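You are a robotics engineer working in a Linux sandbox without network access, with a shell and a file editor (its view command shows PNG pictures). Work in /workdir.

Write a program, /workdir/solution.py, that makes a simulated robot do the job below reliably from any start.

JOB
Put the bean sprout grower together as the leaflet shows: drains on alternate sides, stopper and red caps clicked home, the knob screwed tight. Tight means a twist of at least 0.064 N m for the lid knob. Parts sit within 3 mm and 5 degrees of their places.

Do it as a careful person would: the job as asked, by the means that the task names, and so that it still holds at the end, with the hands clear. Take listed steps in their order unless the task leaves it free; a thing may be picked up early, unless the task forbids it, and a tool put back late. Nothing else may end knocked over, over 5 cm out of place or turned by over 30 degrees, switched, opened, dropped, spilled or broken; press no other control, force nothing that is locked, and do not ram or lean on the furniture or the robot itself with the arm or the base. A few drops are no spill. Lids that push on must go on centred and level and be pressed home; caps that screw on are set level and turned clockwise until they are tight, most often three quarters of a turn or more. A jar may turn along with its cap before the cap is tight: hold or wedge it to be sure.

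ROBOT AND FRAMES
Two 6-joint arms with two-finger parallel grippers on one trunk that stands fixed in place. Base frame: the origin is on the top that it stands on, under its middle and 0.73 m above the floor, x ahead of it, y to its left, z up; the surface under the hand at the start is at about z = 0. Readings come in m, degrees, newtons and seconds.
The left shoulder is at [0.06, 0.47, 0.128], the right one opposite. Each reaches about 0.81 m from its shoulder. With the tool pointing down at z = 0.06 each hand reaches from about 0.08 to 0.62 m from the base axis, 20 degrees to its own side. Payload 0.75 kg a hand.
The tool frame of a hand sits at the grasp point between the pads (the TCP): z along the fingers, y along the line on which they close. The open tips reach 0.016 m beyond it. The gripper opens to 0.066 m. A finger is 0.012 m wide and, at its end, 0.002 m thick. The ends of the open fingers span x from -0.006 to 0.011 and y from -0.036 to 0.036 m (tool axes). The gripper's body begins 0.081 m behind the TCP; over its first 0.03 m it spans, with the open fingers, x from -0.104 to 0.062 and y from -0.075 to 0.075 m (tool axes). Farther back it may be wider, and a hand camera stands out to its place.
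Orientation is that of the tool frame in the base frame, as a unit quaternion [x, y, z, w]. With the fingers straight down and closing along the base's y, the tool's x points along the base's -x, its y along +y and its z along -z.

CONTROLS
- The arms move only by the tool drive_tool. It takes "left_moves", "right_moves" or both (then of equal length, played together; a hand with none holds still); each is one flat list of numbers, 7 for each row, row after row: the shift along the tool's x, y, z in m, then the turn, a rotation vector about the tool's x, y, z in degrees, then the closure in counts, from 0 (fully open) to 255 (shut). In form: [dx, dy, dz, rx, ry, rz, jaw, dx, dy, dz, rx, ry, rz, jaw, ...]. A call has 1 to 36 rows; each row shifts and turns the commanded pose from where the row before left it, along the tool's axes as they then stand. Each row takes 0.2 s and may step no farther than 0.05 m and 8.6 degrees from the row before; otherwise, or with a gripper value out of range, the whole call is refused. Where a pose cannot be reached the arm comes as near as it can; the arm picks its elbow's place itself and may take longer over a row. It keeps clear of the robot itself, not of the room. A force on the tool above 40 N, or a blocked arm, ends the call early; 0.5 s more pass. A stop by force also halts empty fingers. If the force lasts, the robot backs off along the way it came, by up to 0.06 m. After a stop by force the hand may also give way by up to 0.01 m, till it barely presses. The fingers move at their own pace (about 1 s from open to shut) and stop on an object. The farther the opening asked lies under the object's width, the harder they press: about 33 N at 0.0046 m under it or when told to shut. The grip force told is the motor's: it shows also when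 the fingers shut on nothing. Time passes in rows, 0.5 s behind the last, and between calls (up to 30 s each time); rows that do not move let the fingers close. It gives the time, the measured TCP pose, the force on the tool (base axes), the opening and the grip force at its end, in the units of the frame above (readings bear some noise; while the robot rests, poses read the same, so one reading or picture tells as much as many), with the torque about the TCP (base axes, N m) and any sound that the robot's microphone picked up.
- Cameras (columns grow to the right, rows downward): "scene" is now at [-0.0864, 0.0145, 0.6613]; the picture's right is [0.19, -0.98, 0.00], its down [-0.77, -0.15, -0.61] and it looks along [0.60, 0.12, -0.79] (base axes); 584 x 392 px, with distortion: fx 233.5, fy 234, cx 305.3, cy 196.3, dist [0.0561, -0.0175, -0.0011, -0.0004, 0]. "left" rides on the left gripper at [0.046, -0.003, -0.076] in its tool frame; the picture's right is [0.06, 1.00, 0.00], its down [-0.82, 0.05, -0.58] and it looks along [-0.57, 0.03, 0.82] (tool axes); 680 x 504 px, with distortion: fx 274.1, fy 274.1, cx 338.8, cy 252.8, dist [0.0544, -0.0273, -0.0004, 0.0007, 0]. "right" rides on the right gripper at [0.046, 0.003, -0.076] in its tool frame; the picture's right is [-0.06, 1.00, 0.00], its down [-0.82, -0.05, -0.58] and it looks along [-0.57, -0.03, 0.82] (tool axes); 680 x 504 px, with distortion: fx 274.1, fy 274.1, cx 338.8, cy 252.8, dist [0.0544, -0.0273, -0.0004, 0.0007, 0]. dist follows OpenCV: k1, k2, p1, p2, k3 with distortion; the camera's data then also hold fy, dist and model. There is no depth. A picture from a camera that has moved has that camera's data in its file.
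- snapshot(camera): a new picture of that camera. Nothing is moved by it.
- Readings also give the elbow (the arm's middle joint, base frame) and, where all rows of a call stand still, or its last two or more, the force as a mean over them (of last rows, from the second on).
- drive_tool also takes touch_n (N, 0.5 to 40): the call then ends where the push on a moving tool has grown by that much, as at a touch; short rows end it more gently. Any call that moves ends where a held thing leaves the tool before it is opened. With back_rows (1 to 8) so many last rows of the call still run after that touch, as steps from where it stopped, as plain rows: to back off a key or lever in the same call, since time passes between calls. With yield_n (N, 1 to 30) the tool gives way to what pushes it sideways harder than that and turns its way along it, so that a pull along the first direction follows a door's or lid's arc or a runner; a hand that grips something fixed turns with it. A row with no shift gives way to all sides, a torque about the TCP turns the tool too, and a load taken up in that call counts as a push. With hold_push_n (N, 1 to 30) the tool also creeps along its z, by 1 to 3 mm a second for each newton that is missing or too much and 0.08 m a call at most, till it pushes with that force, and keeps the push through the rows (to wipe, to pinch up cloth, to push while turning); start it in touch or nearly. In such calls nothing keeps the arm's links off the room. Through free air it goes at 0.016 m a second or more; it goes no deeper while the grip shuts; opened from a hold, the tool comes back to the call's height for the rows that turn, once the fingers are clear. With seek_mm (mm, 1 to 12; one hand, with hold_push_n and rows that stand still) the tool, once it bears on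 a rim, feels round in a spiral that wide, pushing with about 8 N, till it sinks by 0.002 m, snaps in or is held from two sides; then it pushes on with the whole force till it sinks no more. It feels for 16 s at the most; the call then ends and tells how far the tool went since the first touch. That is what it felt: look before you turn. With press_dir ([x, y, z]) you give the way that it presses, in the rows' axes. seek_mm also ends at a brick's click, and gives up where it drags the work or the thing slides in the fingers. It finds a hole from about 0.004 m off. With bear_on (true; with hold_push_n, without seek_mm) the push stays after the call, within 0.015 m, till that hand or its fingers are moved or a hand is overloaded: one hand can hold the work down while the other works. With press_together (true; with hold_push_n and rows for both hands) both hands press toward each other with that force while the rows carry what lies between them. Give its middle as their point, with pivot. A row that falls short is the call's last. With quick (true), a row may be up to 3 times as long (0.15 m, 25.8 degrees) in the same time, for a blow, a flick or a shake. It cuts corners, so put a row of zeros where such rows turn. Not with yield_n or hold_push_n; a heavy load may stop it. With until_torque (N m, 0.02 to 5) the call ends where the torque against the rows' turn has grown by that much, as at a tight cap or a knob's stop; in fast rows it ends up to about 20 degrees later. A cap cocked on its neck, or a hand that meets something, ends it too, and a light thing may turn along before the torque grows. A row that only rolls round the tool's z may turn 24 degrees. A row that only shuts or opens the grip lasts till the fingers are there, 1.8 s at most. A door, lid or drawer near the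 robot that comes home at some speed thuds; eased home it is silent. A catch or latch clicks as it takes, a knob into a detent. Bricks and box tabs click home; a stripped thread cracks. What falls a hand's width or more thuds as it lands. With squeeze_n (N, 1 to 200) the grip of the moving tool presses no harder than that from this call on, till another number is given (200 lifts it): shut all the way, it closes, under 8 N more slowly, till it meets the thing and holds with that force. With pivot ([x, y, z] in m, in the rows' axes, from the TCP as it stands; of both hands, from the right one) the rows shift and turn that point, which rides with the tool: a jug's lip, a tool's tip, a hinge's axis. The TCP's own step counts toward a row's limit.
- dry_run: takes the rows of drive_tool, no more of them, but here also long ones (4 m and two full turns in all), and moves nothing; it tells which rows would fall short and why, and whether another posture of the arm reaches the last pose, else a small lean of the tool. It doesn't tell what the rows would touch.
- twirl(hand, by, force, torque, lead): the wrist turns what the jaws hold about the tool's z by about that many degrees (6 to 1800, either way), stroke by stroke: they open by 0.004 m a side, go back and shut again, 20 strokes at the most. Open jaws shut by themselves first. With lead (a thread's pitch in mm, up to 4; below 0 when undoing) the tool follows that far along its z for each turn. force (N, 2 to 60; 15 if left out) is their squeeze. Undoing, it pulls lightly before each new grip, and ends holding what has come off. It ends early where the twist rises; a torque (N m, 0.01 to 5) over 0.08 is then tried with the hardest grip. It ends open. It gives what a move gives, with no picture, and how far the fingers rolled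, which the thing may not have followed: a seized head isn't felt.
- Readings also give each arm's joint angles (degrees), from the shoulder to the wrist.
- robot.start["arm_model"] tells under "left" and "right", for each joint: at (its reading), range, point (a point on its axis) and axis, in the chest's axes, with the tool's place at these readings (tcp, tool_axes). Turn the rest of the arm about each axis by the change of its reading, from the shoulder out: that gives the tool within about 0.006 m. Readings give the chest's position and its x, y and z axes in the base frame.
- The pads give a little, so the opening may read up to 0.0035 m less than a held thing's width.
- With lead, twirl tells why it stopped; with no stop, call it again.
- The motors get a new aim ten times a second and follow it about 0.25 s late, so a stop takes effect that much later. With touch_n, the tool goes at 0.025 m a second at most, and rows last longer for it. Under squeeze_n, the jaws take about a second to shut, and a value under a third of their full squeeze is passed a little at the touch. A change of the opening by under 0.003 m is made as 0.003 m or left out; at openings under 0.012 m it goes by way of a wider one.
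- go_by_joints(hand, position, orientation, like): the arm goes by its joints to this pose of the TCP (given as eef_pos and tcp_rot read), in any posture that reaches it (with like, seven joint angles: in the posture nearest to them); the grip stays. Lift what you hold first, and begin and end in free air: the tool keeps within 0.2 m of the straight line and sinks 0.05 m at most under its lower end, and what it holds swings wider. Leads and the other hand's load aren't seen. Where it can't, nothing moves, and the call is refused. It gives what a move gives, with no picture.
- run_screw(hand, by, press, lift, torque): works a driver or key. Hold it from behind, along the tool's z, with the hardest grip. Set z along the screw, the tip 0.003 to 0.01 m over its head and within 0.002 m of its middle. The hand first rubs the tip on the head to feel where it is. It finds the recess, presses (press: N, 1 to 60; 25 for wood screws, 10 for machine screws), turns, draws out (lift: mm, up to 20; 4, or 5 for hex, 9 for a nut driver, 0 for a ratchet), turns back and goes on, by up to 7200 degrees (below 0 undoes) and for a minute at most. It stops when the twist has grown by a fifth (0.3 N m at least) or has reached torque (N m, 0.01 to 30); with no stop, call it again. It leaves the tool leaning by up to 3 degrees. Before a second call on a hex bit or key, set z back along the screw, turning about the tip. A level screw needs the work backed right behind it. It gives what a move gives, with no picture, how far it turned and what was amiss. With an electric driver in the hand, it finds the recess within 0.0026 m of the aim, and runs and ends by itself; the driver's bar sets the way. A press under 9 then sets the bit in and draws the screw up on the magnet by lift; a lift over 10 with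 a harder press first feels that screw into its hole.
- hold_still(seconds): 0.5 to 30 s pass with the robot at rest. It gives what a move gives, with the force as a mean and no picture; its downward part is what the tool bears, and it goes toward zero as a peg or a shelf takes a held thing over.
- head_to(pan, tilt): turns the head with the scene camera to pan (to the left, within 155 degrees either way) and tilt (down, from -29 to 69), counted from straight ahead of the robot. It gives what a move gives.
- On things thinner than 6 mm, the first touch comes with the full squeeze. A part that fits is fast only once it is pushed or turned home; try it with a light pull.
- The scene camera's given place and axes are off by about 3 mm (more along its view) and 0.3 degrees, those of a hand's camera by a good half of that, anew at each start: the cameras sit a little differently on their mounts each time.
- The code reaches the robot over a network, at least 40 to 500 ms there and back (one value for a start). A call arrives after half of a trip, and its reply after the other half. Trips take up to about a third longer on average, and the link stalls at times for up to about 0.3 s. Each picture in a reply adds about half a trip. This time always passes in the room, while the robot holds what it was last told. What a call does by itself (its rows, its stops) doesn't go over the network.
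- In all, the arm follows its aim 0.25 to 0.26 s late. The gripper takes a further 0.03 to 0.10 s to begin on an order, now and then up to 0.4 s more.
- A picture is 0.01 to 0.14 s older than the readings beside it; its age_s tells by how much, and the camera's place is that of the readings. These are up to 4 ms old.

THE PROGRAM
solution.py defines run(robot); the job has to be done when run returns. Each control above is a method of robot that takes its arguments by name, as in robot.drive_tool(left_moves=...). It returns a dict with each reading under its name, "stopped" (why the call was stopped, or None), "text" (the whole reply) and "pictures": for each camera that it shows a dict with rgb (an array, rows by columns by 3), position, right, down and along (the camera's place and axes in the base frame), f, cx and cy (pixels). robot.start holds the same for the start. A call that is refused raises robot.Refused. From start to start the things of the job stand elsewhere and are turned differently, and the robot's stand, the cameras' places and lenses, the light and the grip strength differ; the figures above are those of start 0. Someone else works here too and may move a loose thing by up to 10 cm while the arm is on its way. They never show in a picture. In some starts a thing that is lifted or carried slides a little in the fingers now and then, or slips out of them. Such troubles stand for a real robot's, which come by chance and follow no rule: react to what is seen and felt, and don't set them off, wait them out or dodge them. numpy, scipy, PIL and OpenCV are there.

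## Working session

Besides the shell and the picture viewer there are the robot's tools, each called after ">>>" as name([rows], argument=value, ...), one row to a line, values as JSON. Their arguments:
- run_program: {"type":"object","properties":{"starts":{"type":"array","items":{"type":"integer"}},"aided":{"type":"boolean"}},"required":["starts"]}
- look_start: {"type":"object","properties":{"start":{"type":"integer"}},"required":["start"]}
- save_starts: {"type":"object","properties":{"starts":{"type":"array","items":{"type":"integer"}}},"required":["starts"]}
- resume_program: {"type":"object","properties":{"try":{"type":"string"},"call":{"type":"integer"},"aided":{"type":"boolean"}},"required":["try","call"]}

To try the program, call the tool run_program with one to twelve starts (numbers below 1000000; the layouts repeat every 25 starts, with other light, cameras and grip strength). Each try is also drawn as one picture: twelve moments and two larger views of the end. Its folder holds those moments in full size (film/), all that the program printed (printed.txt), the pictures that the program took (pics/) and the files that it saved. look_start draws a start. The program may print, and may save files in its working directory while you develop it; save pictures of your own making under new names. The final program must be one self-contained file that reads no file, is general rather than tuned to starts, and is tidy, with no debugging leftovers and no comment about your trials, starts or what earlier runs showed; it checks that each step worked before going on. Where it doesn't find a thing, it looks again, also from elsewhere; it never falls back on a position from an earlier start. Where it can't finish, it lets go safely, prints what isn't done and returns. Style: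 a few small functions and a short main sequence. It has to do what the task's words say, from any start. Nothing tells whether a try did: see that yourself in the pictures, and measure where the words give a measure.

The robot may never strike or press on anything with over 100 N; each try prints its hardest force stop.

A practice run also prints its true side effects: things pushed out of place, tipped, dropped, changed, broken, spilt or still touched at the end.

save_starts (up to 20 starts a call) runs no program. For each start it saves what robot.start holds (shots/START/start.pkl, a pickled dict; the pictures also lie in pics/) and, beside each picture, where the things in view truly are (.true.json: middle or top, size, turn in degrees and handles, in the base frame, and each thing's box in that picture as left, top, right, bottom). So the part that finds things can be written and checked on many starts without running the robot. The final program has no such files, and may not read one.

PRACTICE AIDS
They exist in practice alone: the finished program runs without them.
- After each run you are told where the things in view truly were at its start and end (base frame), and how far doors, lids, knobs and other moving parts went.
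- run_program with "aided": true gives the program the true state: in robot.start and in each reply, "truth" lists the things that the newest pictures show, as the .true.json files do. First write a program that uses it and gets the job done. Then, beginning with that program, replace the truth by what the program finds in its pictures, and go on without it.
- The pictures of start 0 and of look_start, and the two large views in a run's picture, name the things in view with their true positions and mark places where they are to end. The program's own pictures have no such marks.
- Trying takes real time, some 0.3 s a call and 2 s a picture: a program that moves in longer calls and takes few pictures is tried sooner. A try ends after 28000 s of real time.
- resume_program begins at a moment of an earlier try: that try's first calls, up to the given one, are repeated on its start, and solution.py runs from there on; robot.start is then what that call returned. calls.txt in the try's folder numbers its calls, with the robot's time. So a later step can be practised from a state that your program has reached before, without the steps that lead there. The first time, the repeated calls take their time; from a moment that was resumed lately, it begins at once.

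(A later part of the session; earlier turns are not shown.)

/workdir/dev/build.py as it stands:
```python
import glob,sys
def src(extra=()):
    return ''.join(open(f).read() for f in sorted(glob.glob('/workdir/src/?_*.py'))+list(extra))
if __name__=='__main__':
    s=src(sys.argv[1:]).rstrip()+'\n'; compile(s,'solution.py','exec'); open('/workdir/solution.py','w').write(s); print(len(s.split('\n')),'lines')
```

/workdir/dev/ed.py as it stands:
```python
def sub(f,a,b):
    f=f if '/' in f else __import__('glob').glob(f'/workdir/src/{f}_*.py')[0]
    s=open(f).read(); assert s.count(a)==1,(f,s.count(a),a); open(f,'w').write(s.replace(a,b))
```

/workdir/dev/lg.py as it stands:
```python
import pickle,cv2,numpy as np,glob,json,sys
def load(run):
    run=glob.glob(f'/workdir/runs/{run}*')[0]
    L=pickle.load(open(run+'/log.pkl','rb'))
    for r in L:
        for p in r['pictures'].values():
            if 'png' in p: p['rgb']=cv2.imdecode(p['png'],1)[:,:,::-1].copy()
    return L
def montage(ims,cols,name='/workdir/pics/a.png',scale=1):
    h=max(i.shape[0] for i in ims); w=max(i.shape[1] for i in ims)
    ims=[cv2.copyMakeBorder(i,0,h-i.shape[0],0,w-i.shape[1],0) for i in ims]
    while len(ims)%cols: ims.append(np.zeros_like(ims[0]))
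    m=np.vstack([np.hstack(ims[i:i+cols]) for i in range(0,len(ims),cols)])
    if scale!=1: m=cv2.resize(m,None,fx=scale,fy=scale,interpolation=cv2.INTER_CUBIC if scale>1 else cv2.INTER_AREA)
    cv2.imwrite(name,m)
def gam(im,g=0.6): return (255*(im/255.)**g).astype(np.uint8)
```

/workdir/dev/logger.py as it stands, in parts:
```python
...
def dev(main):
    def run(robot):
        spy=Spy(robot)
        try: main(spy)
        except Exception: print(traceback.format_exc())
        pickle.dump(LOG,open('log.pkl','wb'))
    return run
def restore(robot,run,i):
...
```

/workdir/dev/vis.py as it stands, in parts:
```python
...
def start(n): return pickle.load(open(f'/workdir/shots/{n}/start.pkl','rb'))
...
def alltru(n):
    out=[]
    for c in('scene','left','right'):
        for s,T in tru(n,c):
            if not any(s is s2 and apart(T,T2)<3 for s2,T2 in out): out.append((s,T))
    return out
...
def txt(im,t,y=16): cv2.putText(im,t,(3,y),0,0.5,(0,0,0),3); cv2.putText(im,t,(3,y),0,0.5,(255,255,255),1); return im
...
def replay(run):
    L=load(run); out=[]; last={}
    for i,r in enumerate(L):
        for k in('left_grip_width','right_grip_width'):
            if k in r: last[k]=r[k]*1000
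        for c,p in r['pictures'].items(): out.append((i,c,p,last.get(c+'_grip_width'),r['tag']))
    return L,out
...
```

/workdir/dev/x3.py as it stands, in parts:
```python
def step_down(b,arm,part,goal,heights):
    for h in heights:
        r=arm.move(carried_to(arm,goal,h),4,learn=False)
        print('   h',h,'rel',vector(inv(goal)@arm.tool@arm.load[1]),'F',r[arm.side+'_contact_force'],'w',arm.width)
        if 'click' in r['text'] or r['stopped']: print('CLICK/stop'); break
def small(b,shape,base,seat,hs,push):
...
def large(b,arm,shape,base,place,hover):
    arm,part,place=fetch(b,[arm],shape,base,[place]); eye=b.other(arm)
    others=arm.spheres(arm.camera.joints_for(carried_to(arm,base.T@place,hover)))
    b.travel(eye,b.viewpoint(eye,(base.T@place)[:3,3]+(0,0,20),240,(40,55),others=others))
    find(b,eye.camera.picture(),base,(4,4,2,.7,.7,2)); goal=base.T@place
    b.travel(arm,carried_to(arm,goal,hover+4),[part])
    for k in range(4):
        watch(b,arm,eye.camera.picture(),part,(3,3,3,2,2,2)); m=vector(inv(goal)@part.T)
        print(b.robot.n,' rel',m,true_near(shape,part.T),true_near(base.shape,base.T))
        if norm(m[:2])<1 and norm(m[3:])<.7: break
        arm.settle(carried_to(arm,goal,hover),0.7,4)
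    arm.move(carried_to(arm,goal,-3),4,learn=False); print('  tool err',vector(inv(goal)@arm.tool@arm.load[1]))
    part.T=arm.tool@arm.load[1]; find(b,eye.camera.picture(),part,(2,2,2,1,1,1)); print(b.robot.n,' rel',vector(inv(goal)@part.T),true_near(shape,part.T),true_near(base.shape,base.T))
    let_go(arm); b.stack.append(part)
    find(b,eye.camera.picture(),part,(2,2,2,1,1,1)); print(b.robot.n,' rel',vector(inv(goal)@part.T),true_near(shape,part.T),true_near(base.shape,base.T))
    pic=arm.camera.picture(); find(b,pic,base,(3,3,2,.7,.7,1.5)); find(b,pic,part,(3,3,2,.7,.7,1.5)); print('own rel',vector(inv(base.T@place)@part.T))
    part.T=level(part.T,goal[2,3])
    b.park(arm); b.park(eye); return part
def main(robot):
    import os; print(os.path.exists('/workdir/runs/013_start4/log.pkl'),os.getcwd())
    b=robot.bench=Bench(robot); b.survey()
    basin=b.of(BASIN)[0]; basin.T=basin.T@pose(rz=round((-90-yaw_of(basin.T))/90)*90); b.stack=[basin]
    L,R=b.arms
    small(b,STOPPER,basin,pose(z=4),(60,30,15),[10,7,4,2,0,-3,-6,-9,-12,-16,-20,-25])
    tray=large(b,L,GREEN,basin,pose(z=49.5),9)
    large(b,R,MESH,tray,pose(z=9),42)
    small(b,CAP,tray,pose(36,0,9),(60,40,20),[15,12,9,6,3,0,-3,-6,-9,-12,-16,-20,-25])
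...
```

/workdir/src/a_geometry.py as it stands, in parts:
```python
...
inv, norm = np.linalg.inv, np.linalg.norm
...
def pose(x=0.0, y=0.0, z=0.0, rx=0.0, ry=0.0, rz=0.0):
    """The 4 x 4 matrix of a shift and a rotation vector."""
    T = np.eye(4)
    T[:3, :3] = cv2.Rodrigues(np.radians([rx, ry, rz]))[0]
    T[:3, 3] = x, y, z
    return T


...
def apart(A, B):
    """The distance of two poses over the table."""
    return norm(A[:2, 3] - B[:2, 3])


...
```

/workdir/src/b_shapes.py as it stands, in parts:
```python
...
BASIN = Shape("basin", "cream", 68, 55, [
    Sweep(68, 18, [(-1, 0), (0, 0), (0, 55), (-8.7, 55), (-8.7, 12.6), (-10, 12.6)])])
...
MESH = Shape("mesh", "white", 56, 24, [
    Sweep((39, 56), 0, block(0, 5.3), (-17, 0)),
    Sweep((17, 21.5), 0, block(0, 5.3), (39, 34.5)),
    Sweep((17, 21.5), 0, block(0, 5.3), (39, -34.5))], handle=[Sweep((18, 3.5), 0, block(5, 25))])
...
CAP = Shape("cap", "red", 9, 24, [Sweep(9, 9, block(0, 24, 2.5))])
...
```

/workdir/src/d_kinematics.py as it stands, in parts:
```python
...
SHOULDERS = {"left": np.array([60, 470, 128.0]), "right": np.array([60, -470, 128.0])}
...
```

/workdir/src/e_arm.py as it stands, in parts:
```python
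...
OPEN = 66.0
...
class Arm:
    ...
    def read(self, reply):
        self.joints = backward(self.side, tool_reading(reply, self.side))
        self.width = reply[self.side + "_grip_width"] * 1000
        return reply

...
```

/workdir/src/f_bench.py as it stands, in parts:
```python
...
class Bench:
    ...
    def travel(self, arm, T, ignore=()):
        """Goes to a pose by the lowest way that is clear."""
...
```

```bash
cd /workdir/dev; head -45 ../runs/014*/printed.txt | cut -c1-420; cat > v6.py <<'E'
from vis import *
L,out=replay('014')
ims=[]
for k in (-3,-2,-1):
    i,c,p,w,tag=out[k]; ims.append(txt(p['rgb'][:,:,::-1].copy(),f'{i} {c}'))
montage(ims,3)
E
python3 v6.py
```

```text
True /workdir/runs/014_start4
plan 2.0 left [464.76  41.23   0.     0.     0.    -0.  ] grip 105.00000000000001 10.00000000000005 place 0.0
  find stopper [-1.55  2.59  0.05  0.04 -0.02  0.  ] share 0.80 count 60 score 0.51
  at grip [ 0.85 -0.04 -0.13  0.08  0.04 -0.06]
  closed 10.6 [ 1.2   0.03 -0.46  0.16  0.12 -0.06]
  lifted 10.6
  find basin [-1.2  -0.28 -0.95  0.78 -0.34  0.08] share 0.99 count 109 score 0.70
  find stopper [-1.33  0.95 -0.67  0.36  0.67 -0.  ] share 0.84 count 36 score 0.48
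32  rel [ 0.51  1.48 61.1  -0.29  1.25  0.13] held [ -7.4    1.11  35.96 -10.25  -6.89 104.68] ([257.0, 0.0, 83.0], 166.0, 0, [0.066, 0.101]) ([257.0, 0.0, 28.0], -108.0, 0, [0.0, 0.055])
  find basin [-0.13 -0.06 -0.1   0.07  0.43  0.09] share 0.82 count 75 score 0.52
36  rel [ 0.24 -0.78 30.09 -0.06 -0.26 -0.27] held [ -7.4    1.11  35.96 -10.25  -6.89 104.68] ([255.0, 1.0, 52.0], 166.0, 1, [0.035, 0.069]) ([257.0, 0.0, 28.0], -108.0, 0, [0.0, 0.055])
  find basin [-0.22  0.2  -0.23 -0.49  0.12 -0.08] share 0.84 count 69 score 0.50
40  rel [-0.62 -0.88 13.92  0.44  0.05  0.18] held [ -7.4    1.11  35.96 -10.25  -6.89 104.68] ([255.0, 2.0, 36.0], 166.0, 0, [0.019, 0.053]) ([257.0, 0.0, 28.0], -108.0, 0, [0.0, 0.055])
   h 10 rel [-0.42  0.85  9.37  0.05  0.12  0.04] F [0.5, -0.7, 3.4] w 11.6
   h 7 rel [-0.3   0.8   7.87  0.09  0.01  0.08] F [0.6, -1.2, 2.8] w 11.6
   h 4 rel [-0.63  0.69  3.35  0.06  0.13  0.11] F [1.4, -2.2, 3.9] w 11.6
   h 2 rel [-0.29  0.41  1.07 -0.08  0.2   0.11] F [-0.3, 1.1, 3.0] w 11.6
   h 0 rel [-0.03  0.31  0.87 -0.03  0.05 -0.21] F [4.4, -8.5, -2.4] w 11.6
   h -3 rel [-0.05  0.32 -0.83  0.01 -0.04 -0.06] F [2.4, -3.9, 7.7] w 11.6
   h -6 rel [ 0.36  0.57 -0.93  0.04 -0.13  0.07] F [1.1, 0.0, 12.8] w 11.6
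   h -9 rel [ 0.96  1.13 -1.43  0.16 -0.46  0.13] F [2.2, -1.3, 18.2] w 11.6
   h -12 rel [ 0.96  1.36 -1.43  0.19 -0.55  0.26] F [1.7, -1.4, 18.9] w 11.6
   h -16 rel [ 1.08  1.73 -1.56  0.42 -0.83  0.32] F [-2.2, 8.7, 21.4] w 11.6
   # 56 drive_tool None ['heard: snap']
   h -20 rel [ 0.45  1.08 -2.49  0.53 -0.78  0.35] F [-2.7, 8.3, 25.1] w 11.6
   h -25 rel [ 0.37  1.83 -4.93  0.77 -1.08  0.32] F [-2.1, 8.8, 26.1] w 11.799999999999999
  find basin [ 0.57 -1.01  0.45  0.95 -0.19 -0.92] share 0.48 count 23 score 0.16
  find stopper [-0.54  0.4   1.37  0.14  1.06  0.  ] share 1.00 count 25 score 0.64
58  rel [-0.2   2.21 -3.56  0.91 -0.02  0.33] held [ -7.4    1.11  35.96 -10.25  -6.89 104.68] ([257.0, 0.0, 20.0], 166.0, 0, [0.003, 0.037]) ([257.0, 0.0, 28.0], -108.0, 0, [0.0, 0.055])
  find basin [ 0.36 -0.26  0.29  0.53 -0.08  0.04] share 0.83 count 90 score 0.53
  find stopper [ 0.52 -1.59  0.55 -0.34  0.22 -0.  ] share 0.67 count 37 score 0.35
62  rel [-0.03  0.88 -3.34  0.04  0.29  0.29] ([257.0, 0.0, 20.0], 166.0, 0, [0.003, 0.037]) ([257.0, 0.0, 28.0], -108.0, 0, [0.0, 0.055])
plan 0.0 left [429.48 172.01   0.     0.     0.     3.68] grip -90.00000000000001 0.0 place 0.0
  find green tray [ 1.05  0.2   1.45  0.01 -0.48  0.07] share 0.99 count 142 score 0.74
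pipe marks [16.18 12.91 14.23 40.  ]
plan 0.0 left [430.51 172.28   1.45   0.4   -0.35 -86.25] grip -90.00000000000001 0.0 place 0.0
  find green tray [ 0.48 -0.29  0.16 -0.25 -0.18 -0.02] share 0.95 count 148 score 0.69
pipe marks [105.95  11.65  12.59  40.  ]
  at grip [-0.29  0.45 -0.68 -0.11 -0.27 -0.04]
  closed 2.1 [-0.66  0.31  0.43 -0.1  -0.26 -0.06]
  lifted 2.1
  find basin [ 2.73  1.92  0.25 -0.56 -0.14 -0.34] share 0.91 count 203 score 0.11
  find green tray [ 1.78  1.22 -0.33 -0.04  0.41 -0.52] share 0.75 count 143 score 0.10
75  rel [ 2.8   0.05 12.1   0.08  0.38 -0.68] ([256.0, -2.0, 83.0], -108.0, 0, [0.06, 0.106]) ([257.0, 0.0, 28.0], -108.0, 0, [0.0, 0.055])
  find green tray [ 0.15  0.16  0.08 -0.01 -0.04 -0.  ] share 0.77 count 147 score 0.11
```

View /workdir/pics/a.png

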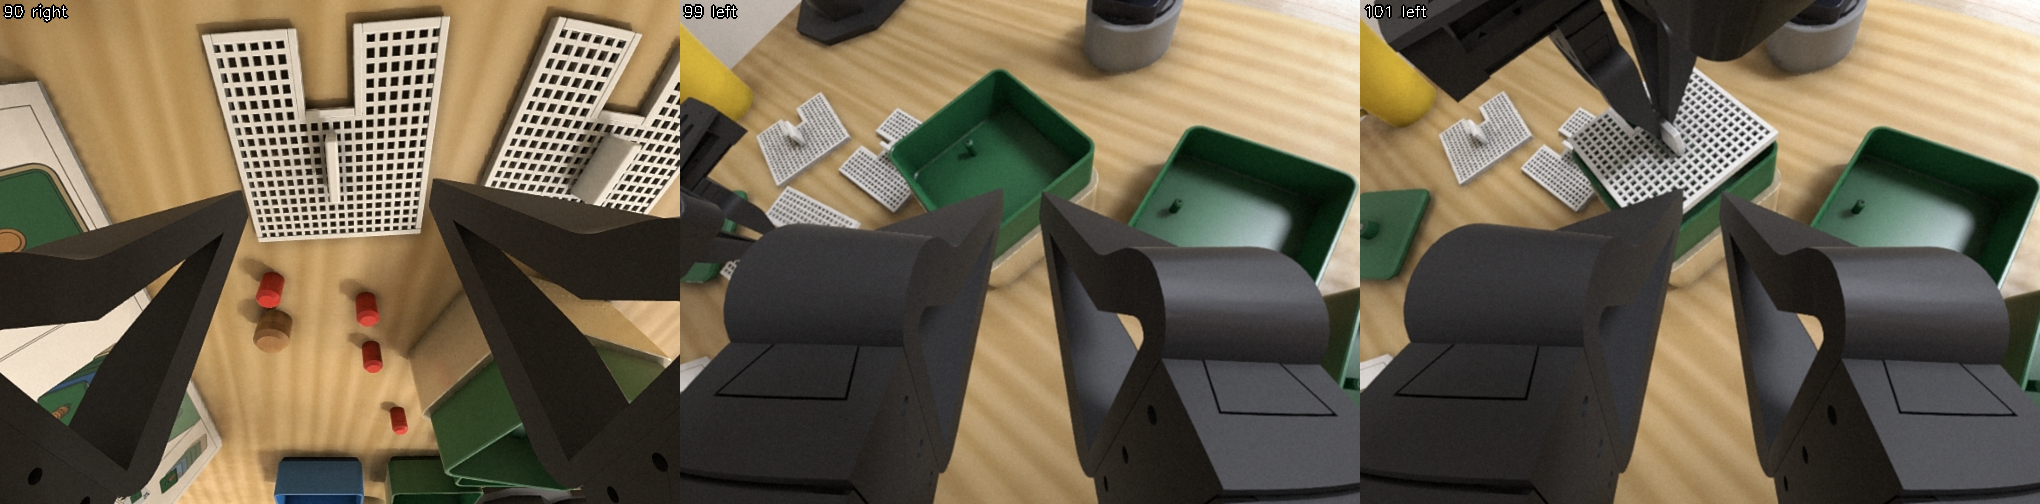

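```bash
cd /workdir/dev
python3 - <<'E'
s=open('x3.py').read()
s=s.replace("    b.travel(eye,b.viewpoint","    eye.opening=OPEN; b.travel(eye,b.viewpoint").replace("'click' in r['text']","'heard' in r['text']")
s=s[:s.index('def main')]
open('x3.py','w').write(s)
open('m.py','w').write('''def main(robot):
    b=restore(robot,'014',88); L,R=b.arms; tray=b.stack[-1]
    large(b,R,MESH,tray,pose(z=9),42)
    small(b,CAP,tray,pose(36,0,9),(60,40,20),[15,12,9,6,3,0,-3,-6,-9,-12,-16,-20,-25])
run=dev(main)
''')
E
sed -n 84,91p ../runs/014*/calls.txt; python3 build.py logger.py x3.py m.py
```

```text
84 162.0 s drive_tool
85 162.2 s snapshot
86 162.7 s snapshot
87 168.1 s drive_tool
88 170.6 s drive_tool
89 174.2 s drive_tool
90 174.4 s snapshot
91 176.2 s drive_tool
1141 lines
```

>>> resume_program(try="014_start4", call=88, aided=true)

```text
start 4: the program ran to its end; ended at 266 s after 63 calls; force stops 0; side effects: none; picture: runs/015_start4/film.png
truly, at the start (base frame, m): drip basin middle [0.257, 0.0, 0.028], turned -108.0 degrees; sprouting tray middle [0.187, 0.179, 0.022], turned -90.0 degrees; seed mesh middle [0.27, -0.165, 0.012], turned -94.0 degrees; sprouting tray middle [0.255, 0.33, 0.022], turned -85.0 degrees; seed mesh middle [0.312, -0.321, 0.012], turned -109.0 degrees; sprouting tray middle [0.428, 0.169, 0.022], turned -87.0 degrees; seed mesh middle [0.42, -0.16, 0.012], turned -84.0 degrees; watering tray middle [0.42, 0.341, 0.022], turned -88.0 degrees; grower lid middle [0.494, -0.341, 0.018], turned -59.0 degrees; basin stopper middle [0.461, 0.04, 0.017], turned -87.0 degrees; siphon cap middle [0.33, 0.142, 0.012], turned -114.0 degrees; siphon cap middle [0.376, 0.021, 0.012], turned -68.0 degrees; siphon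 cap middle [0.388, -0.041, 0.012], turned -85.0 degrees; siphon cap middle [0.464, -0.059, 0.012], turned -75.0 degrees; lid knob middle [0.465, -0.011, 0.013], turned -101.0 degrees; sprout grower leaflet middle [0.657, 0.026, 0.133], turned -88.0 degrees
truly, at the end (base frame, m): drip basin middle [0.257, 0.0, 0.028], turned -108.0 degrees; sprouting tray middle [0.187, 0.179, 0.022], turned -90.0 degrees; seed mesh middle [0.27, -0.165, 0.012], turned -94.0 degrees; sprouting tray middle [0.255, 0.33, 0.022], turned -85.0 degrees; seed mesh middle [0.312, -0.321, 0.012], turned -109.0 degrees; sprouting tray middle [0.257, 0.001, 0.071], turned -108.0 degrees; seed mesh middle [0.258, 0.004, 0.087], turned -108.0 degrees; watering tray middle [0.42, 0.341, 0.022], turned -88.0 degrees; grower lid middle [0.494, -0.341, 0.018], turned -59.0 degrees; siphon cap middle [0.245, -0.034, 0.069], turned 139.0 degrees; siphon cap middle [0.388, -0.041, 0.012], turned -85.0 degrees; siphon cap middle [0.464, -0.059, 0.012], turned -75.0 degrees; lid knob middle [0.465, -0.011, 0.013], turned -101.0 degrees; mung bean tin middle [0.342, 0.51, 0.067], turned -90.0 degrees; rinsing jug middle [0.351, -0.51, 0.06], turned -90.0 degrees
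0.05  0.22  0.38]
  lifted 15.8
  find green tray [ 0.06 -0.16 -1.22 -0.03 -0.26 -0.1 ] share 0.73 count 59 score 0.44
  find cap [-1.06  1.27  0.41 -0.05 -0.43 -0.  ] share 0.85 count 47 score 0.38
123  rel [-0.01  1.52 59.01  0.   -0.06  0.25] held [ 0.84  1.31 25.4  -0.01 -0.8  -0.38] ([247.0, -34.0, 129.0], 140.0, 0, [0.117, 0.142]) ([257.0, 1.0, 71.0], -108.0, 0, [0.049, 0.093])
  find green tray [-0.    0.04  0.15 -0.09 -0.09  0.05] share 0.77 count 46 score 0.59
  find cap [ 0.25 -0.25  0.14  0.13 -0.22  0.  ] share 0.79 count 42 score 0.33
127  rel [ 0.21  1.17 39.67  0.09  0.02 -0.09] held [ 0.59  1.06 25.25 -0.15 -1.02 -0.38] ([247.0, -34.0, 110.0], 139.0, 0, [0.098, 0.122]) ([257.0, 1.0, 71.0], -108.0, 0, [0.049, 0.093])
  find green tray [-0.67 -0.12  0.03 -0.2   0.02  0.03] share 0.88 count 49 score 0.68
  find cap [-0.58  0.09  0.36 -0.19 -0.06 -0.  ] share 0.83 count 43 score 0.31
131  rel [ 0.69 -0.36 19.9   0.21 -0.1   0.04] held [ 1.18  1.14 24.9   0.04 -1.08 -0.38] ([245.0, -34.0, 90.0], 140.0, 0, [0.078, 0.102]) ([257.0, 1.0, 71.0], -108.0, 0, [0.049, 0.093])
   h 15 rel [-0.41 -0.31 11.85 -0.1   0.24 -0.14] F [1.6, -2.1, 3.2] w 15.8
   h 12 rel [ 0.08 -0.56  8.55 -0.07  0.09 -0.08] F [4.4, -17.0, 0.8] w 15.8
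   h 9 rel [ 0.94 -0.32  8.78 -0.07 -0.32  0.02] F [1.8, -9.3, -1.0] w 15.8
   h 6 rel [-0.63  0.62  2.42  0.    0.18 -0.07] F [0.6, -1.6, 3.5] w 15.8
   h 3 rel [ 0.06 -0.28  0.26 -0.12 -0.   -0.04] F [4.9, -16.5, 0.2] w 15.8
   h 0 rel [ 0.21  0.63  0.2   0.13 -0.03 -0.03] F [1.7, -8.1, -1.4] w 15.8
   h -3 rel [ 0.42  0.91 -0.    0.17 -0.19 -0.02] F [0.0, -0.7, 11.9] w 15.8
   h -6 rel [ 0.7   1.05 -0.12  0.3  -0.41  0.  ] F [1.4, -4.4, 17.1] w 15.8
   # 145 drive_tool None ['heard: snap']
   h -9 rel [ 0.85  0.62 -1.13  0.43 -0.63  0.04] F [0.2, -3.4, 18.9] w 15.8
CLICK/stop
  find green tray [ 0.71  0.79 -0.12 -0.11 -0.08  0.04] share 0.69 count 36 score 0.42
  find cap [ 0.29  0.53 -1.4   1.64  0.35 -0.  ] share 0.48 count 15 score 0.10
146  rel [ 0.15 -0.2  -1.07  0.54 -0.55  0.01] held [ 1.18  1.14 24.9   0.04 -1.08 -0.38] ([246.0, -34.0, 69.0], 140.0, 0, [0.057, 0.081]) ([257.0, 0.0, 71.0], -108.0, 0, [0.049, 0.093])
  find green tray [-0.42 -0.88  0.06  0.03  0.08 -0.52] share 0.82 count 64 score 0.63
  find cap [-0.17 -1.06  0.77 -0.46 -0.77  0.  ] share 0.87 count 61 score 0.51
150  rel [ 0.38 -0.06 -0.32  0.05 -1.39  0.52] ([245.0, -34.0, 69.0], 139.0, 0, [0.057, 0.081]) ([257.0, 1.0, 71.0], -108.0, 0, [0.049, 0.093])
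```

```bash
cd /workdir/dev; head -32 ../runs/015*/printed.txt | cut -c1-300; cat > v6.py <<'E'
from vis import *
L,out=replay('015')
ims=[]
for i,c,p,w,tag in out:
    if i>98: print(i,c,end='; ')
for i,c,p,w,tag in [o for o in out if o[0]>98][1:7]:
    ims.append(txt(p['rgb'][:,:,::-1].copy(),f'{i} {c}'))
montage(ims,3)
E
python3 v6.py
```

```text
plan 0.0 right [ 424.3  -158.91    0.      0.      0.    -83.47] grip 180.0 0.0 place 0.0
  find mesh [ 0.71 -1.09  0.77  0.09 -0.07  0.01] share 0.93 count 115 score 0.68
  at grip [-0.33  0.63  0.75 -0.16 -0.02  0.06]
  closed 4.7 [-0.4   0.4   0.62 -0.14 -0.19  0.06]
  lifted 4.7
  find green tray [-0.61  1.27  0.6   0.47  0.47  0.3 ] share 0.89 count 106 score 0.54
  find mesh [-0.88 -0.36  0.81  0.17  0.01  0.41] share 1.00 count 49 score 0.77
100  rel [-1.8  -1.37 43.33  0.38 -0.13  0.88] ([256.0, 3.0, 112.0], -107.0, 1, [0.1, 0.125]) ([257.0, 1.0, 71.0], -108.0, 0, [0.049, 0.093])
  find mesh [ 0.12 -0.24  0.88 -0.03 -0.32  0.03] share 1.00 count 47 score 0.76
105  rel [ 0.26  0.33 40.36  0.12 -0.58  0.04] ([257.0, 0.0, 109.0], -108.0, 0, [0.097, 0.121]) ([257.0, 1.0, 71.0], -108.0, 0, [0.049, 0.093])
  tool err [-2.03 -0.51 16.93 -0.06  1.2   0.12]
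  find mesh [ 0. -0.  0.  0. -0.  0.] share 0.00 count 0 score 0.00
107  rel [-2.03 -0.51 16.93 -0.06  1.2   0.12] ([258.0, 2.0, 87.0], -108.0, 19, [0.057, 0.116]) ([257.0, 1.0, 71.0], -108.0, 0, [0.049, 0.093])
  find mesh [-0.54 -0.1  -2.04  0.27  0.26 -1.66] share 0.24 count 20 score 0.01
110  rel [-2.03 -0.51 16.93 -0.06  1.2   0.12] ([257.0, 3.0, 87.0], -108.0, 19, [0.057, 0.117]) ([257.0, 1.0, 71.0], -108.0, 0, [0.049, 0.093])
  find green tray [-0.01 -0.9  -0.71  0.14 -0.   -0.27] share 0.75 count 60 score 0.44
  find mesh [-2.6  -0.99 -4.07 -0.01  0.3  -0.03] share 0.38 count 29 score 0.06
own rel [-2.02  0.44 17.64 -0.21  1.2   0.38]
plan 0.0 left [332.13 144.4    0.     0.     0.     0.  ] grip 0.0 0.0 place 0.0
  find cap [ 0.91  1.09 -0.26  0.01 -0.15  0.  ] share 0.94 count 66 score 0.65
  at grip [ 0.07  0.42  0.34 -0.21  0.12 -0.08]
  closed 15.8 [ 0.13 -0.03  0.2   0.05  0.22  0.38]
  lifted 15.8
  find green tray [ 0.06 -0.16 -1.22 -0.03 -0.26 -0.1 ] share 0.73 count 59 score 0.44
  find cap [-1.06  1.27  0.41 -0.05 -0.43 -0.  ] share 0.85 count 47 score 0.38
123  rel [-0.01  1.52 59.01  0.   -0.06  0.25] held [ 0.84  1.31 25.4  -0.01 -0.8  -0.38] ([247.0, -34.0, 129.0], 140.0, 0, [0.117, 0.142]) ([257.0, 1.0, 71.0], -108.0, 0, [0.049, 0.093])
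  find green tray [-0.    0.04  0.15 -0.09 -0.09  0.05] share 0.77 count 46 score 0.59
  find cap [ 0.25 -0.25  0.14  0.13 -0.22  0.  ] share 0.79 count 42 score 0.33
127  rel [ 0.21  1.17 39.67  0.09  0.02 -0.09] held [ 0.59  1.06 25.25 -0.15 -1.02 -0.38] ([247.0, -34.0, 110.0], 139.0, 0, [0.098, 0.122]) ([257.0, 1.0, 71.0], -108.0, 0, [0.049, 0.093])
  find green tray [-0.67 -0.12  0.03 -0.2   0.02  0.03] share 0.88 count 49 score 0.68
  find cap [-0.58  0.09  0.36 -0.19 -0.06 -0.  ] share 0.83 count 43 score 0.31
131  rel [ 0.69 -0.36 19.9   0.21 -0.1   0.04] held [ 1.18  1.14 24.9   0.04 -1.08 -0.38] ([245.0, -34.0, 90.0], 140.0, 0, [0.078, 0.102]) ([257.0, 1.0, 71.0], -108.0, 0, [0.049, 0.093])
100 left; 105 left; 107 left; 110 left; 111 right; 115 left; 123 left; 127 left; 131 left; 146 left; 150 left; 
```

View /workdir/pics/a.png

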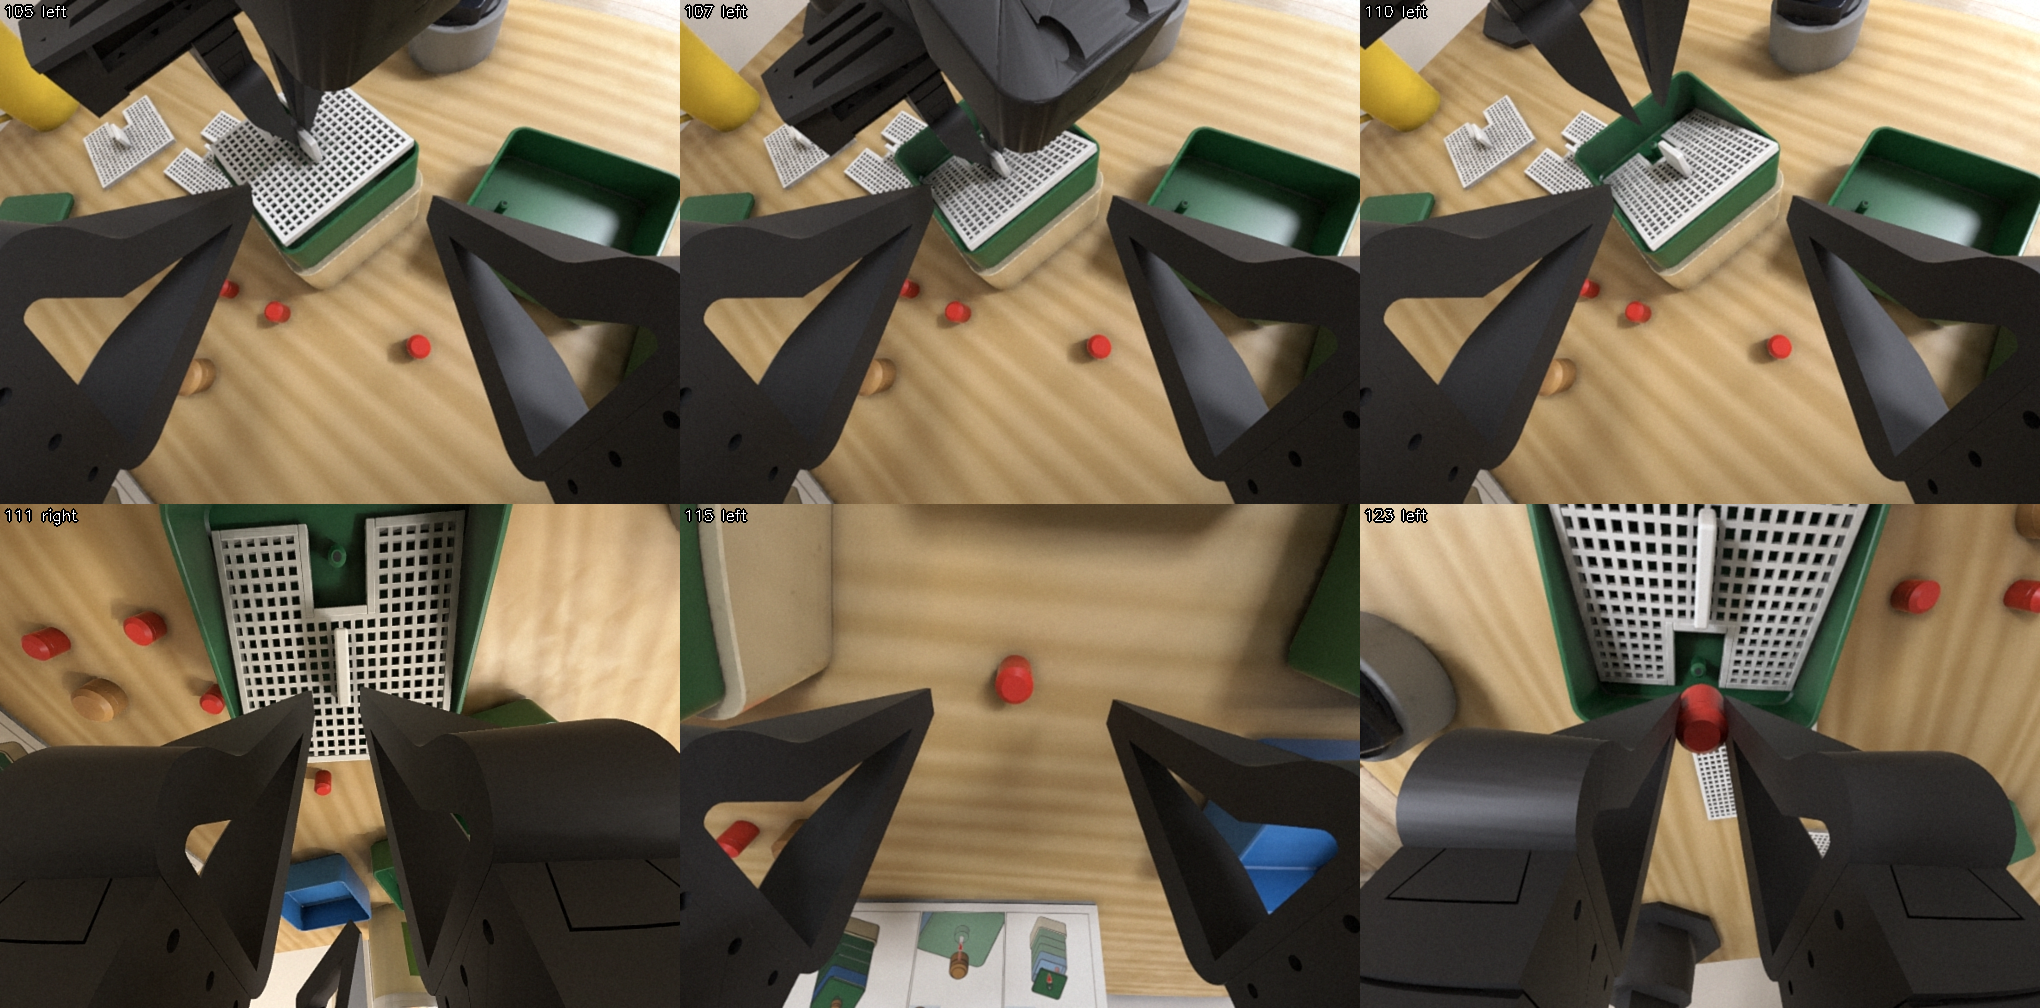

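```bash
cd /workdir/dev
cat > v15.py <<'E'
from vis import *
print([(j['range']) for j in start(0)['arm_model']['left']['joints']] if 'joints' in start(0)['arm_model']['left'] else start(0)['arm_model']['left'])
for n in range(25):
    tr=alltru(n); B=[T for s,T in tr if s is BASIN][0]
    d=[norm(B[:2,3]-SHOULDERS[s][:2]) for s in('left','right')]
    lean=[next(l for l in np.arange(0,40,.5) if np.hypot(x-200*np.sin(np.radians(l)),252+200*np.cos(np.radians(l))-128)<596) for x in d]
    sm=[(s.name[0],round(apart(T,B)),round(min(norm(T[:2,3]-SHOULDERS[k][:2]) for k in SHOULDERS))) for s,T in tr if s.round]
    print(n,B[:2,3],np.round(d),lean,sorted(sm,key=lambda x:x[1]))
E
python3 v15.py
```

```text
{'at': [49.86, 3.95, 0.0, 81.25, -0.04, 95.65, 49.56], 'range': [[-175.0, 175.0], [-104.0, 70.0], [0.0, 0.0], [2.0, 178.0], [-175.0, 175.0], [-105.0, 126.0], [-175.0, 175.0]], 'point': [[0.06, 0.47, -0.048], [0.06, 0.47, 0.0], [0.06, 0.47, 0.0], [0.1116, 0.4088, 0.2952], [0.2401, 0.2564, 0.312], [0.3043, 0.1803, 0.3204], [0.3034, 0.1815, 0.2156]], 'axis': [[0.0, 0.0, -1.0], [0.7644, 0.6447, 0.0], [0.0, 0.0, 0.0], [0.7644, 0.6447, 0.0], [-0.6424, 0.7618, -0.0838], [0.7644, 0.6447, 0.0006], [0.0091, -0.0117, 0.9999]], 'slides': [False, False, False, False, False, False, False], 'tcp': [0.3026, 0.1826, 0.1206], 'tool_axes': [[-1.0, 0.0043, 0.0083], [0.0044, 0.9999, 0.0117], [-0.0083, 0.0117, -0.9999]]}
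0 [264.  -8.] [520. 505.] [np.float64(5.5), np.float64(1.5)] [('c', 100, 535), ('s', 137, 478), ('c', 155, 580), ('c', 164, 533), ('c', 187, 557), ('k', 254, 642)]
1 [267. -52.] [562. 466.] [np.float64(16.5), np.float64(0.0)] [('c', 122, 511), ('c', 163, 583), ('c', 174, 570), ('k', 207, 588), ('c', 209, 556), ('s', 217, 628)]
2 [246.  10.] [496. 515.] [np.float64(0.0), np.float64(4.5)] [('c', 110, 540), ('s', 118, 511), ('c', 138, 515), ('c', 163, 536), ('k', 208, 603), ('c', 212, 585)]
3 [242. -61.] [561. 448.] [np.float64(16.5), np.float64(0.0)] [('c', 113, 477), ('c', 119, 526), ('c', 165, 540), ('s', 197, 583), ('k', 198, 569), ('c', 212, 513)]
4 [257.   0.] [510. 510.] [np.float64(3.0), np.float64(3.0)] [('c', 121, 549), ('c', 137, 540), ('c', 160, 425), ('s', 208, 588), ('k', 208, 612), ('c', 215, 576)]
5 [290.   5.] [519. 528.] [np.float64(5.5), np.float64(8.0)] [('c', 111, 554), ('c', 115, 573), ('c', 131, 530), ('c', 167, 428), ('s', 176, 571), ('k', 180, 613)]
6 [267. -21.] [533. 494.] [np.float64(9.0), np.float64(0.0)] [('c', 104, 540), ('c', 108, 533), ('c', 155, 579), ('c', 178, 557), ('k', 204, 622), ('s', 234, 590)]
7 [246. -66.] [567. 445.] [np.float64(18.0), np.float64(0.0)] [('k', 107, 509), ('c', 168, 553), ('c', 204, 572), ('c', 205, 604), ('c', 218, 549), ('s', 253, 619)]
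8 [257.  20.] [491. 528.] [np.float64(0.0), np.float64(8.0)] [('k', 105, 553), ('c', 134, 512), ('c', 140, 441), ('c', 190, 574), ('c', 252, 565), ('s', 253, 647)]
9 [268.   2.] [512. 516.] [np.float64(3.5), np.float64(4.5)] [('c', 153, 551), ('c', 161, 420), ('c', 161, 558), ('c', 184, 604), ('s', 200, 589), ('k', 232, 637)]
10 [279. -51.] [565. 473.] [np.float64(17.5), np.float64(0.0)] [('c', 122, 570), ('c', 137, 512), ('c', 140, 565), ('c', 173, 589), ('k', 196, 580), ('s', 212, 625)]
11 [244.  -8.] [512. 497.] [np.float64(3.5), np.float64(0.0)] [('c', 105, 502), ('k', 125, 518), ('c', 146, 525), ('s', 212, 571), ('c', 215, 606), ('c', 223, 570)]
12 [268.  -1.] [515. 513.] [np.float64(4.5), np.float64(4.0)] [('c', 107, 538), ('c', 152, 590), ('c', 155, 543), ('c', 197, 592), ('k', 231, 624), ('s', 253, 615)]
13 [282.  -4.] [523. 516.] [np.float64(6.5), np.float64(4.5)] [('c', 97, 562), ('c', 115, 525), ('c', 120, 541), ('c', 167, 566), ('k', 181, 618), ('s', 235, 538)]
14 [258. -12.] [521. 499.] [np.float64(6.0), np.float64(0.0)] [('c', 124, 529), ('c', 141, 541), ('c', 154, 571), ('c', 200, 567), ('s', 201, 573), ('k', 204, 603)]
15 [282.   9.] [512. 528.] [np.float64(3.5), np.float64(8.0)] [('c', 118, 562), ('c', 141, 573), ('c', 148, 540), ('c', 181, 559), ('k', 192, 624), ('s', 201, 580)]
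16 [277.  12.] [507. 529.] [np.float64(2.0), np.float64(8.0)] [('c', 127, 452), ('c', 168, 529), ('c', 176, 594), ('s', 229, 616), ('c', 230, 624), ('k', 244, 564)]
17 [307. -64.] [588. 475.] [np.float64(23.5), np.float64(0.0)] [('c', 119, 491), ('c', 145, 602), ('k', 154, 581), ('c', 163, 554), ('c', 177, 349), ('s', 214, 601)]
18 [306.  18.] [515. 546.] [np.float64(4.5), np.float64(12.5)] [('c', 101, 578), ('c', 115, 524), ('c', 140, 399), ('c', 144, 567), ('k', 147, 610), ('s', 161, 552)]
19 [275. -55.] [567. 467.] [np.float64(18.0), np.float64(0.0)] [('c', 124, 568), ('c', 128, 547), ('c', 148, 485), ('k', 179, 567), ('c', 198, 500), ('s', 231, 619)]
20 [292. -55.] [574. 475.] [np.float64(19.5), np.float64(0.0)] [('c', 124, 555), ('c', 129, 519), ('c', 140, 476), ('c', 142, 594), ('k', 196, 605), ('s', 206, 606)]
21 [291. -10.] [533. 515.] [np.float64(9.0), np.float64(4.5)] [('c', 116, 567), ('c', 123, 575), ('c', 125, 534), ('k', 180, 623), ('c', 192, 578), ('s', 194, 581)]
22 [262.  -8.] [519. 504.] [np.float64(5.5), np.float64(1.5)] [('c', 139, 520), ('c', 150, 586), ('c', 156, 546), ('k', 208, 621), ('s', 215, 586), ('c', 243, 563)]
23 [283.  -5.] [525. 516.] [np.float64(7.0), np.float64(4.5)] [('c', 128, 583), ('c', 144, 525), ('c', 150, 546), ('k', 172, 605), ('s', 199, 589), ('c', 215, 584)]
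24 [300.  -6.] [533. 522.] [np.float64(9.0), np.float64(6.5)] [('c', 102, 560), ('c', 116, 542), ('c', 140, 547), ('k', 172, 621), ('s', 189, 582), ('c', 196, 546)]
```

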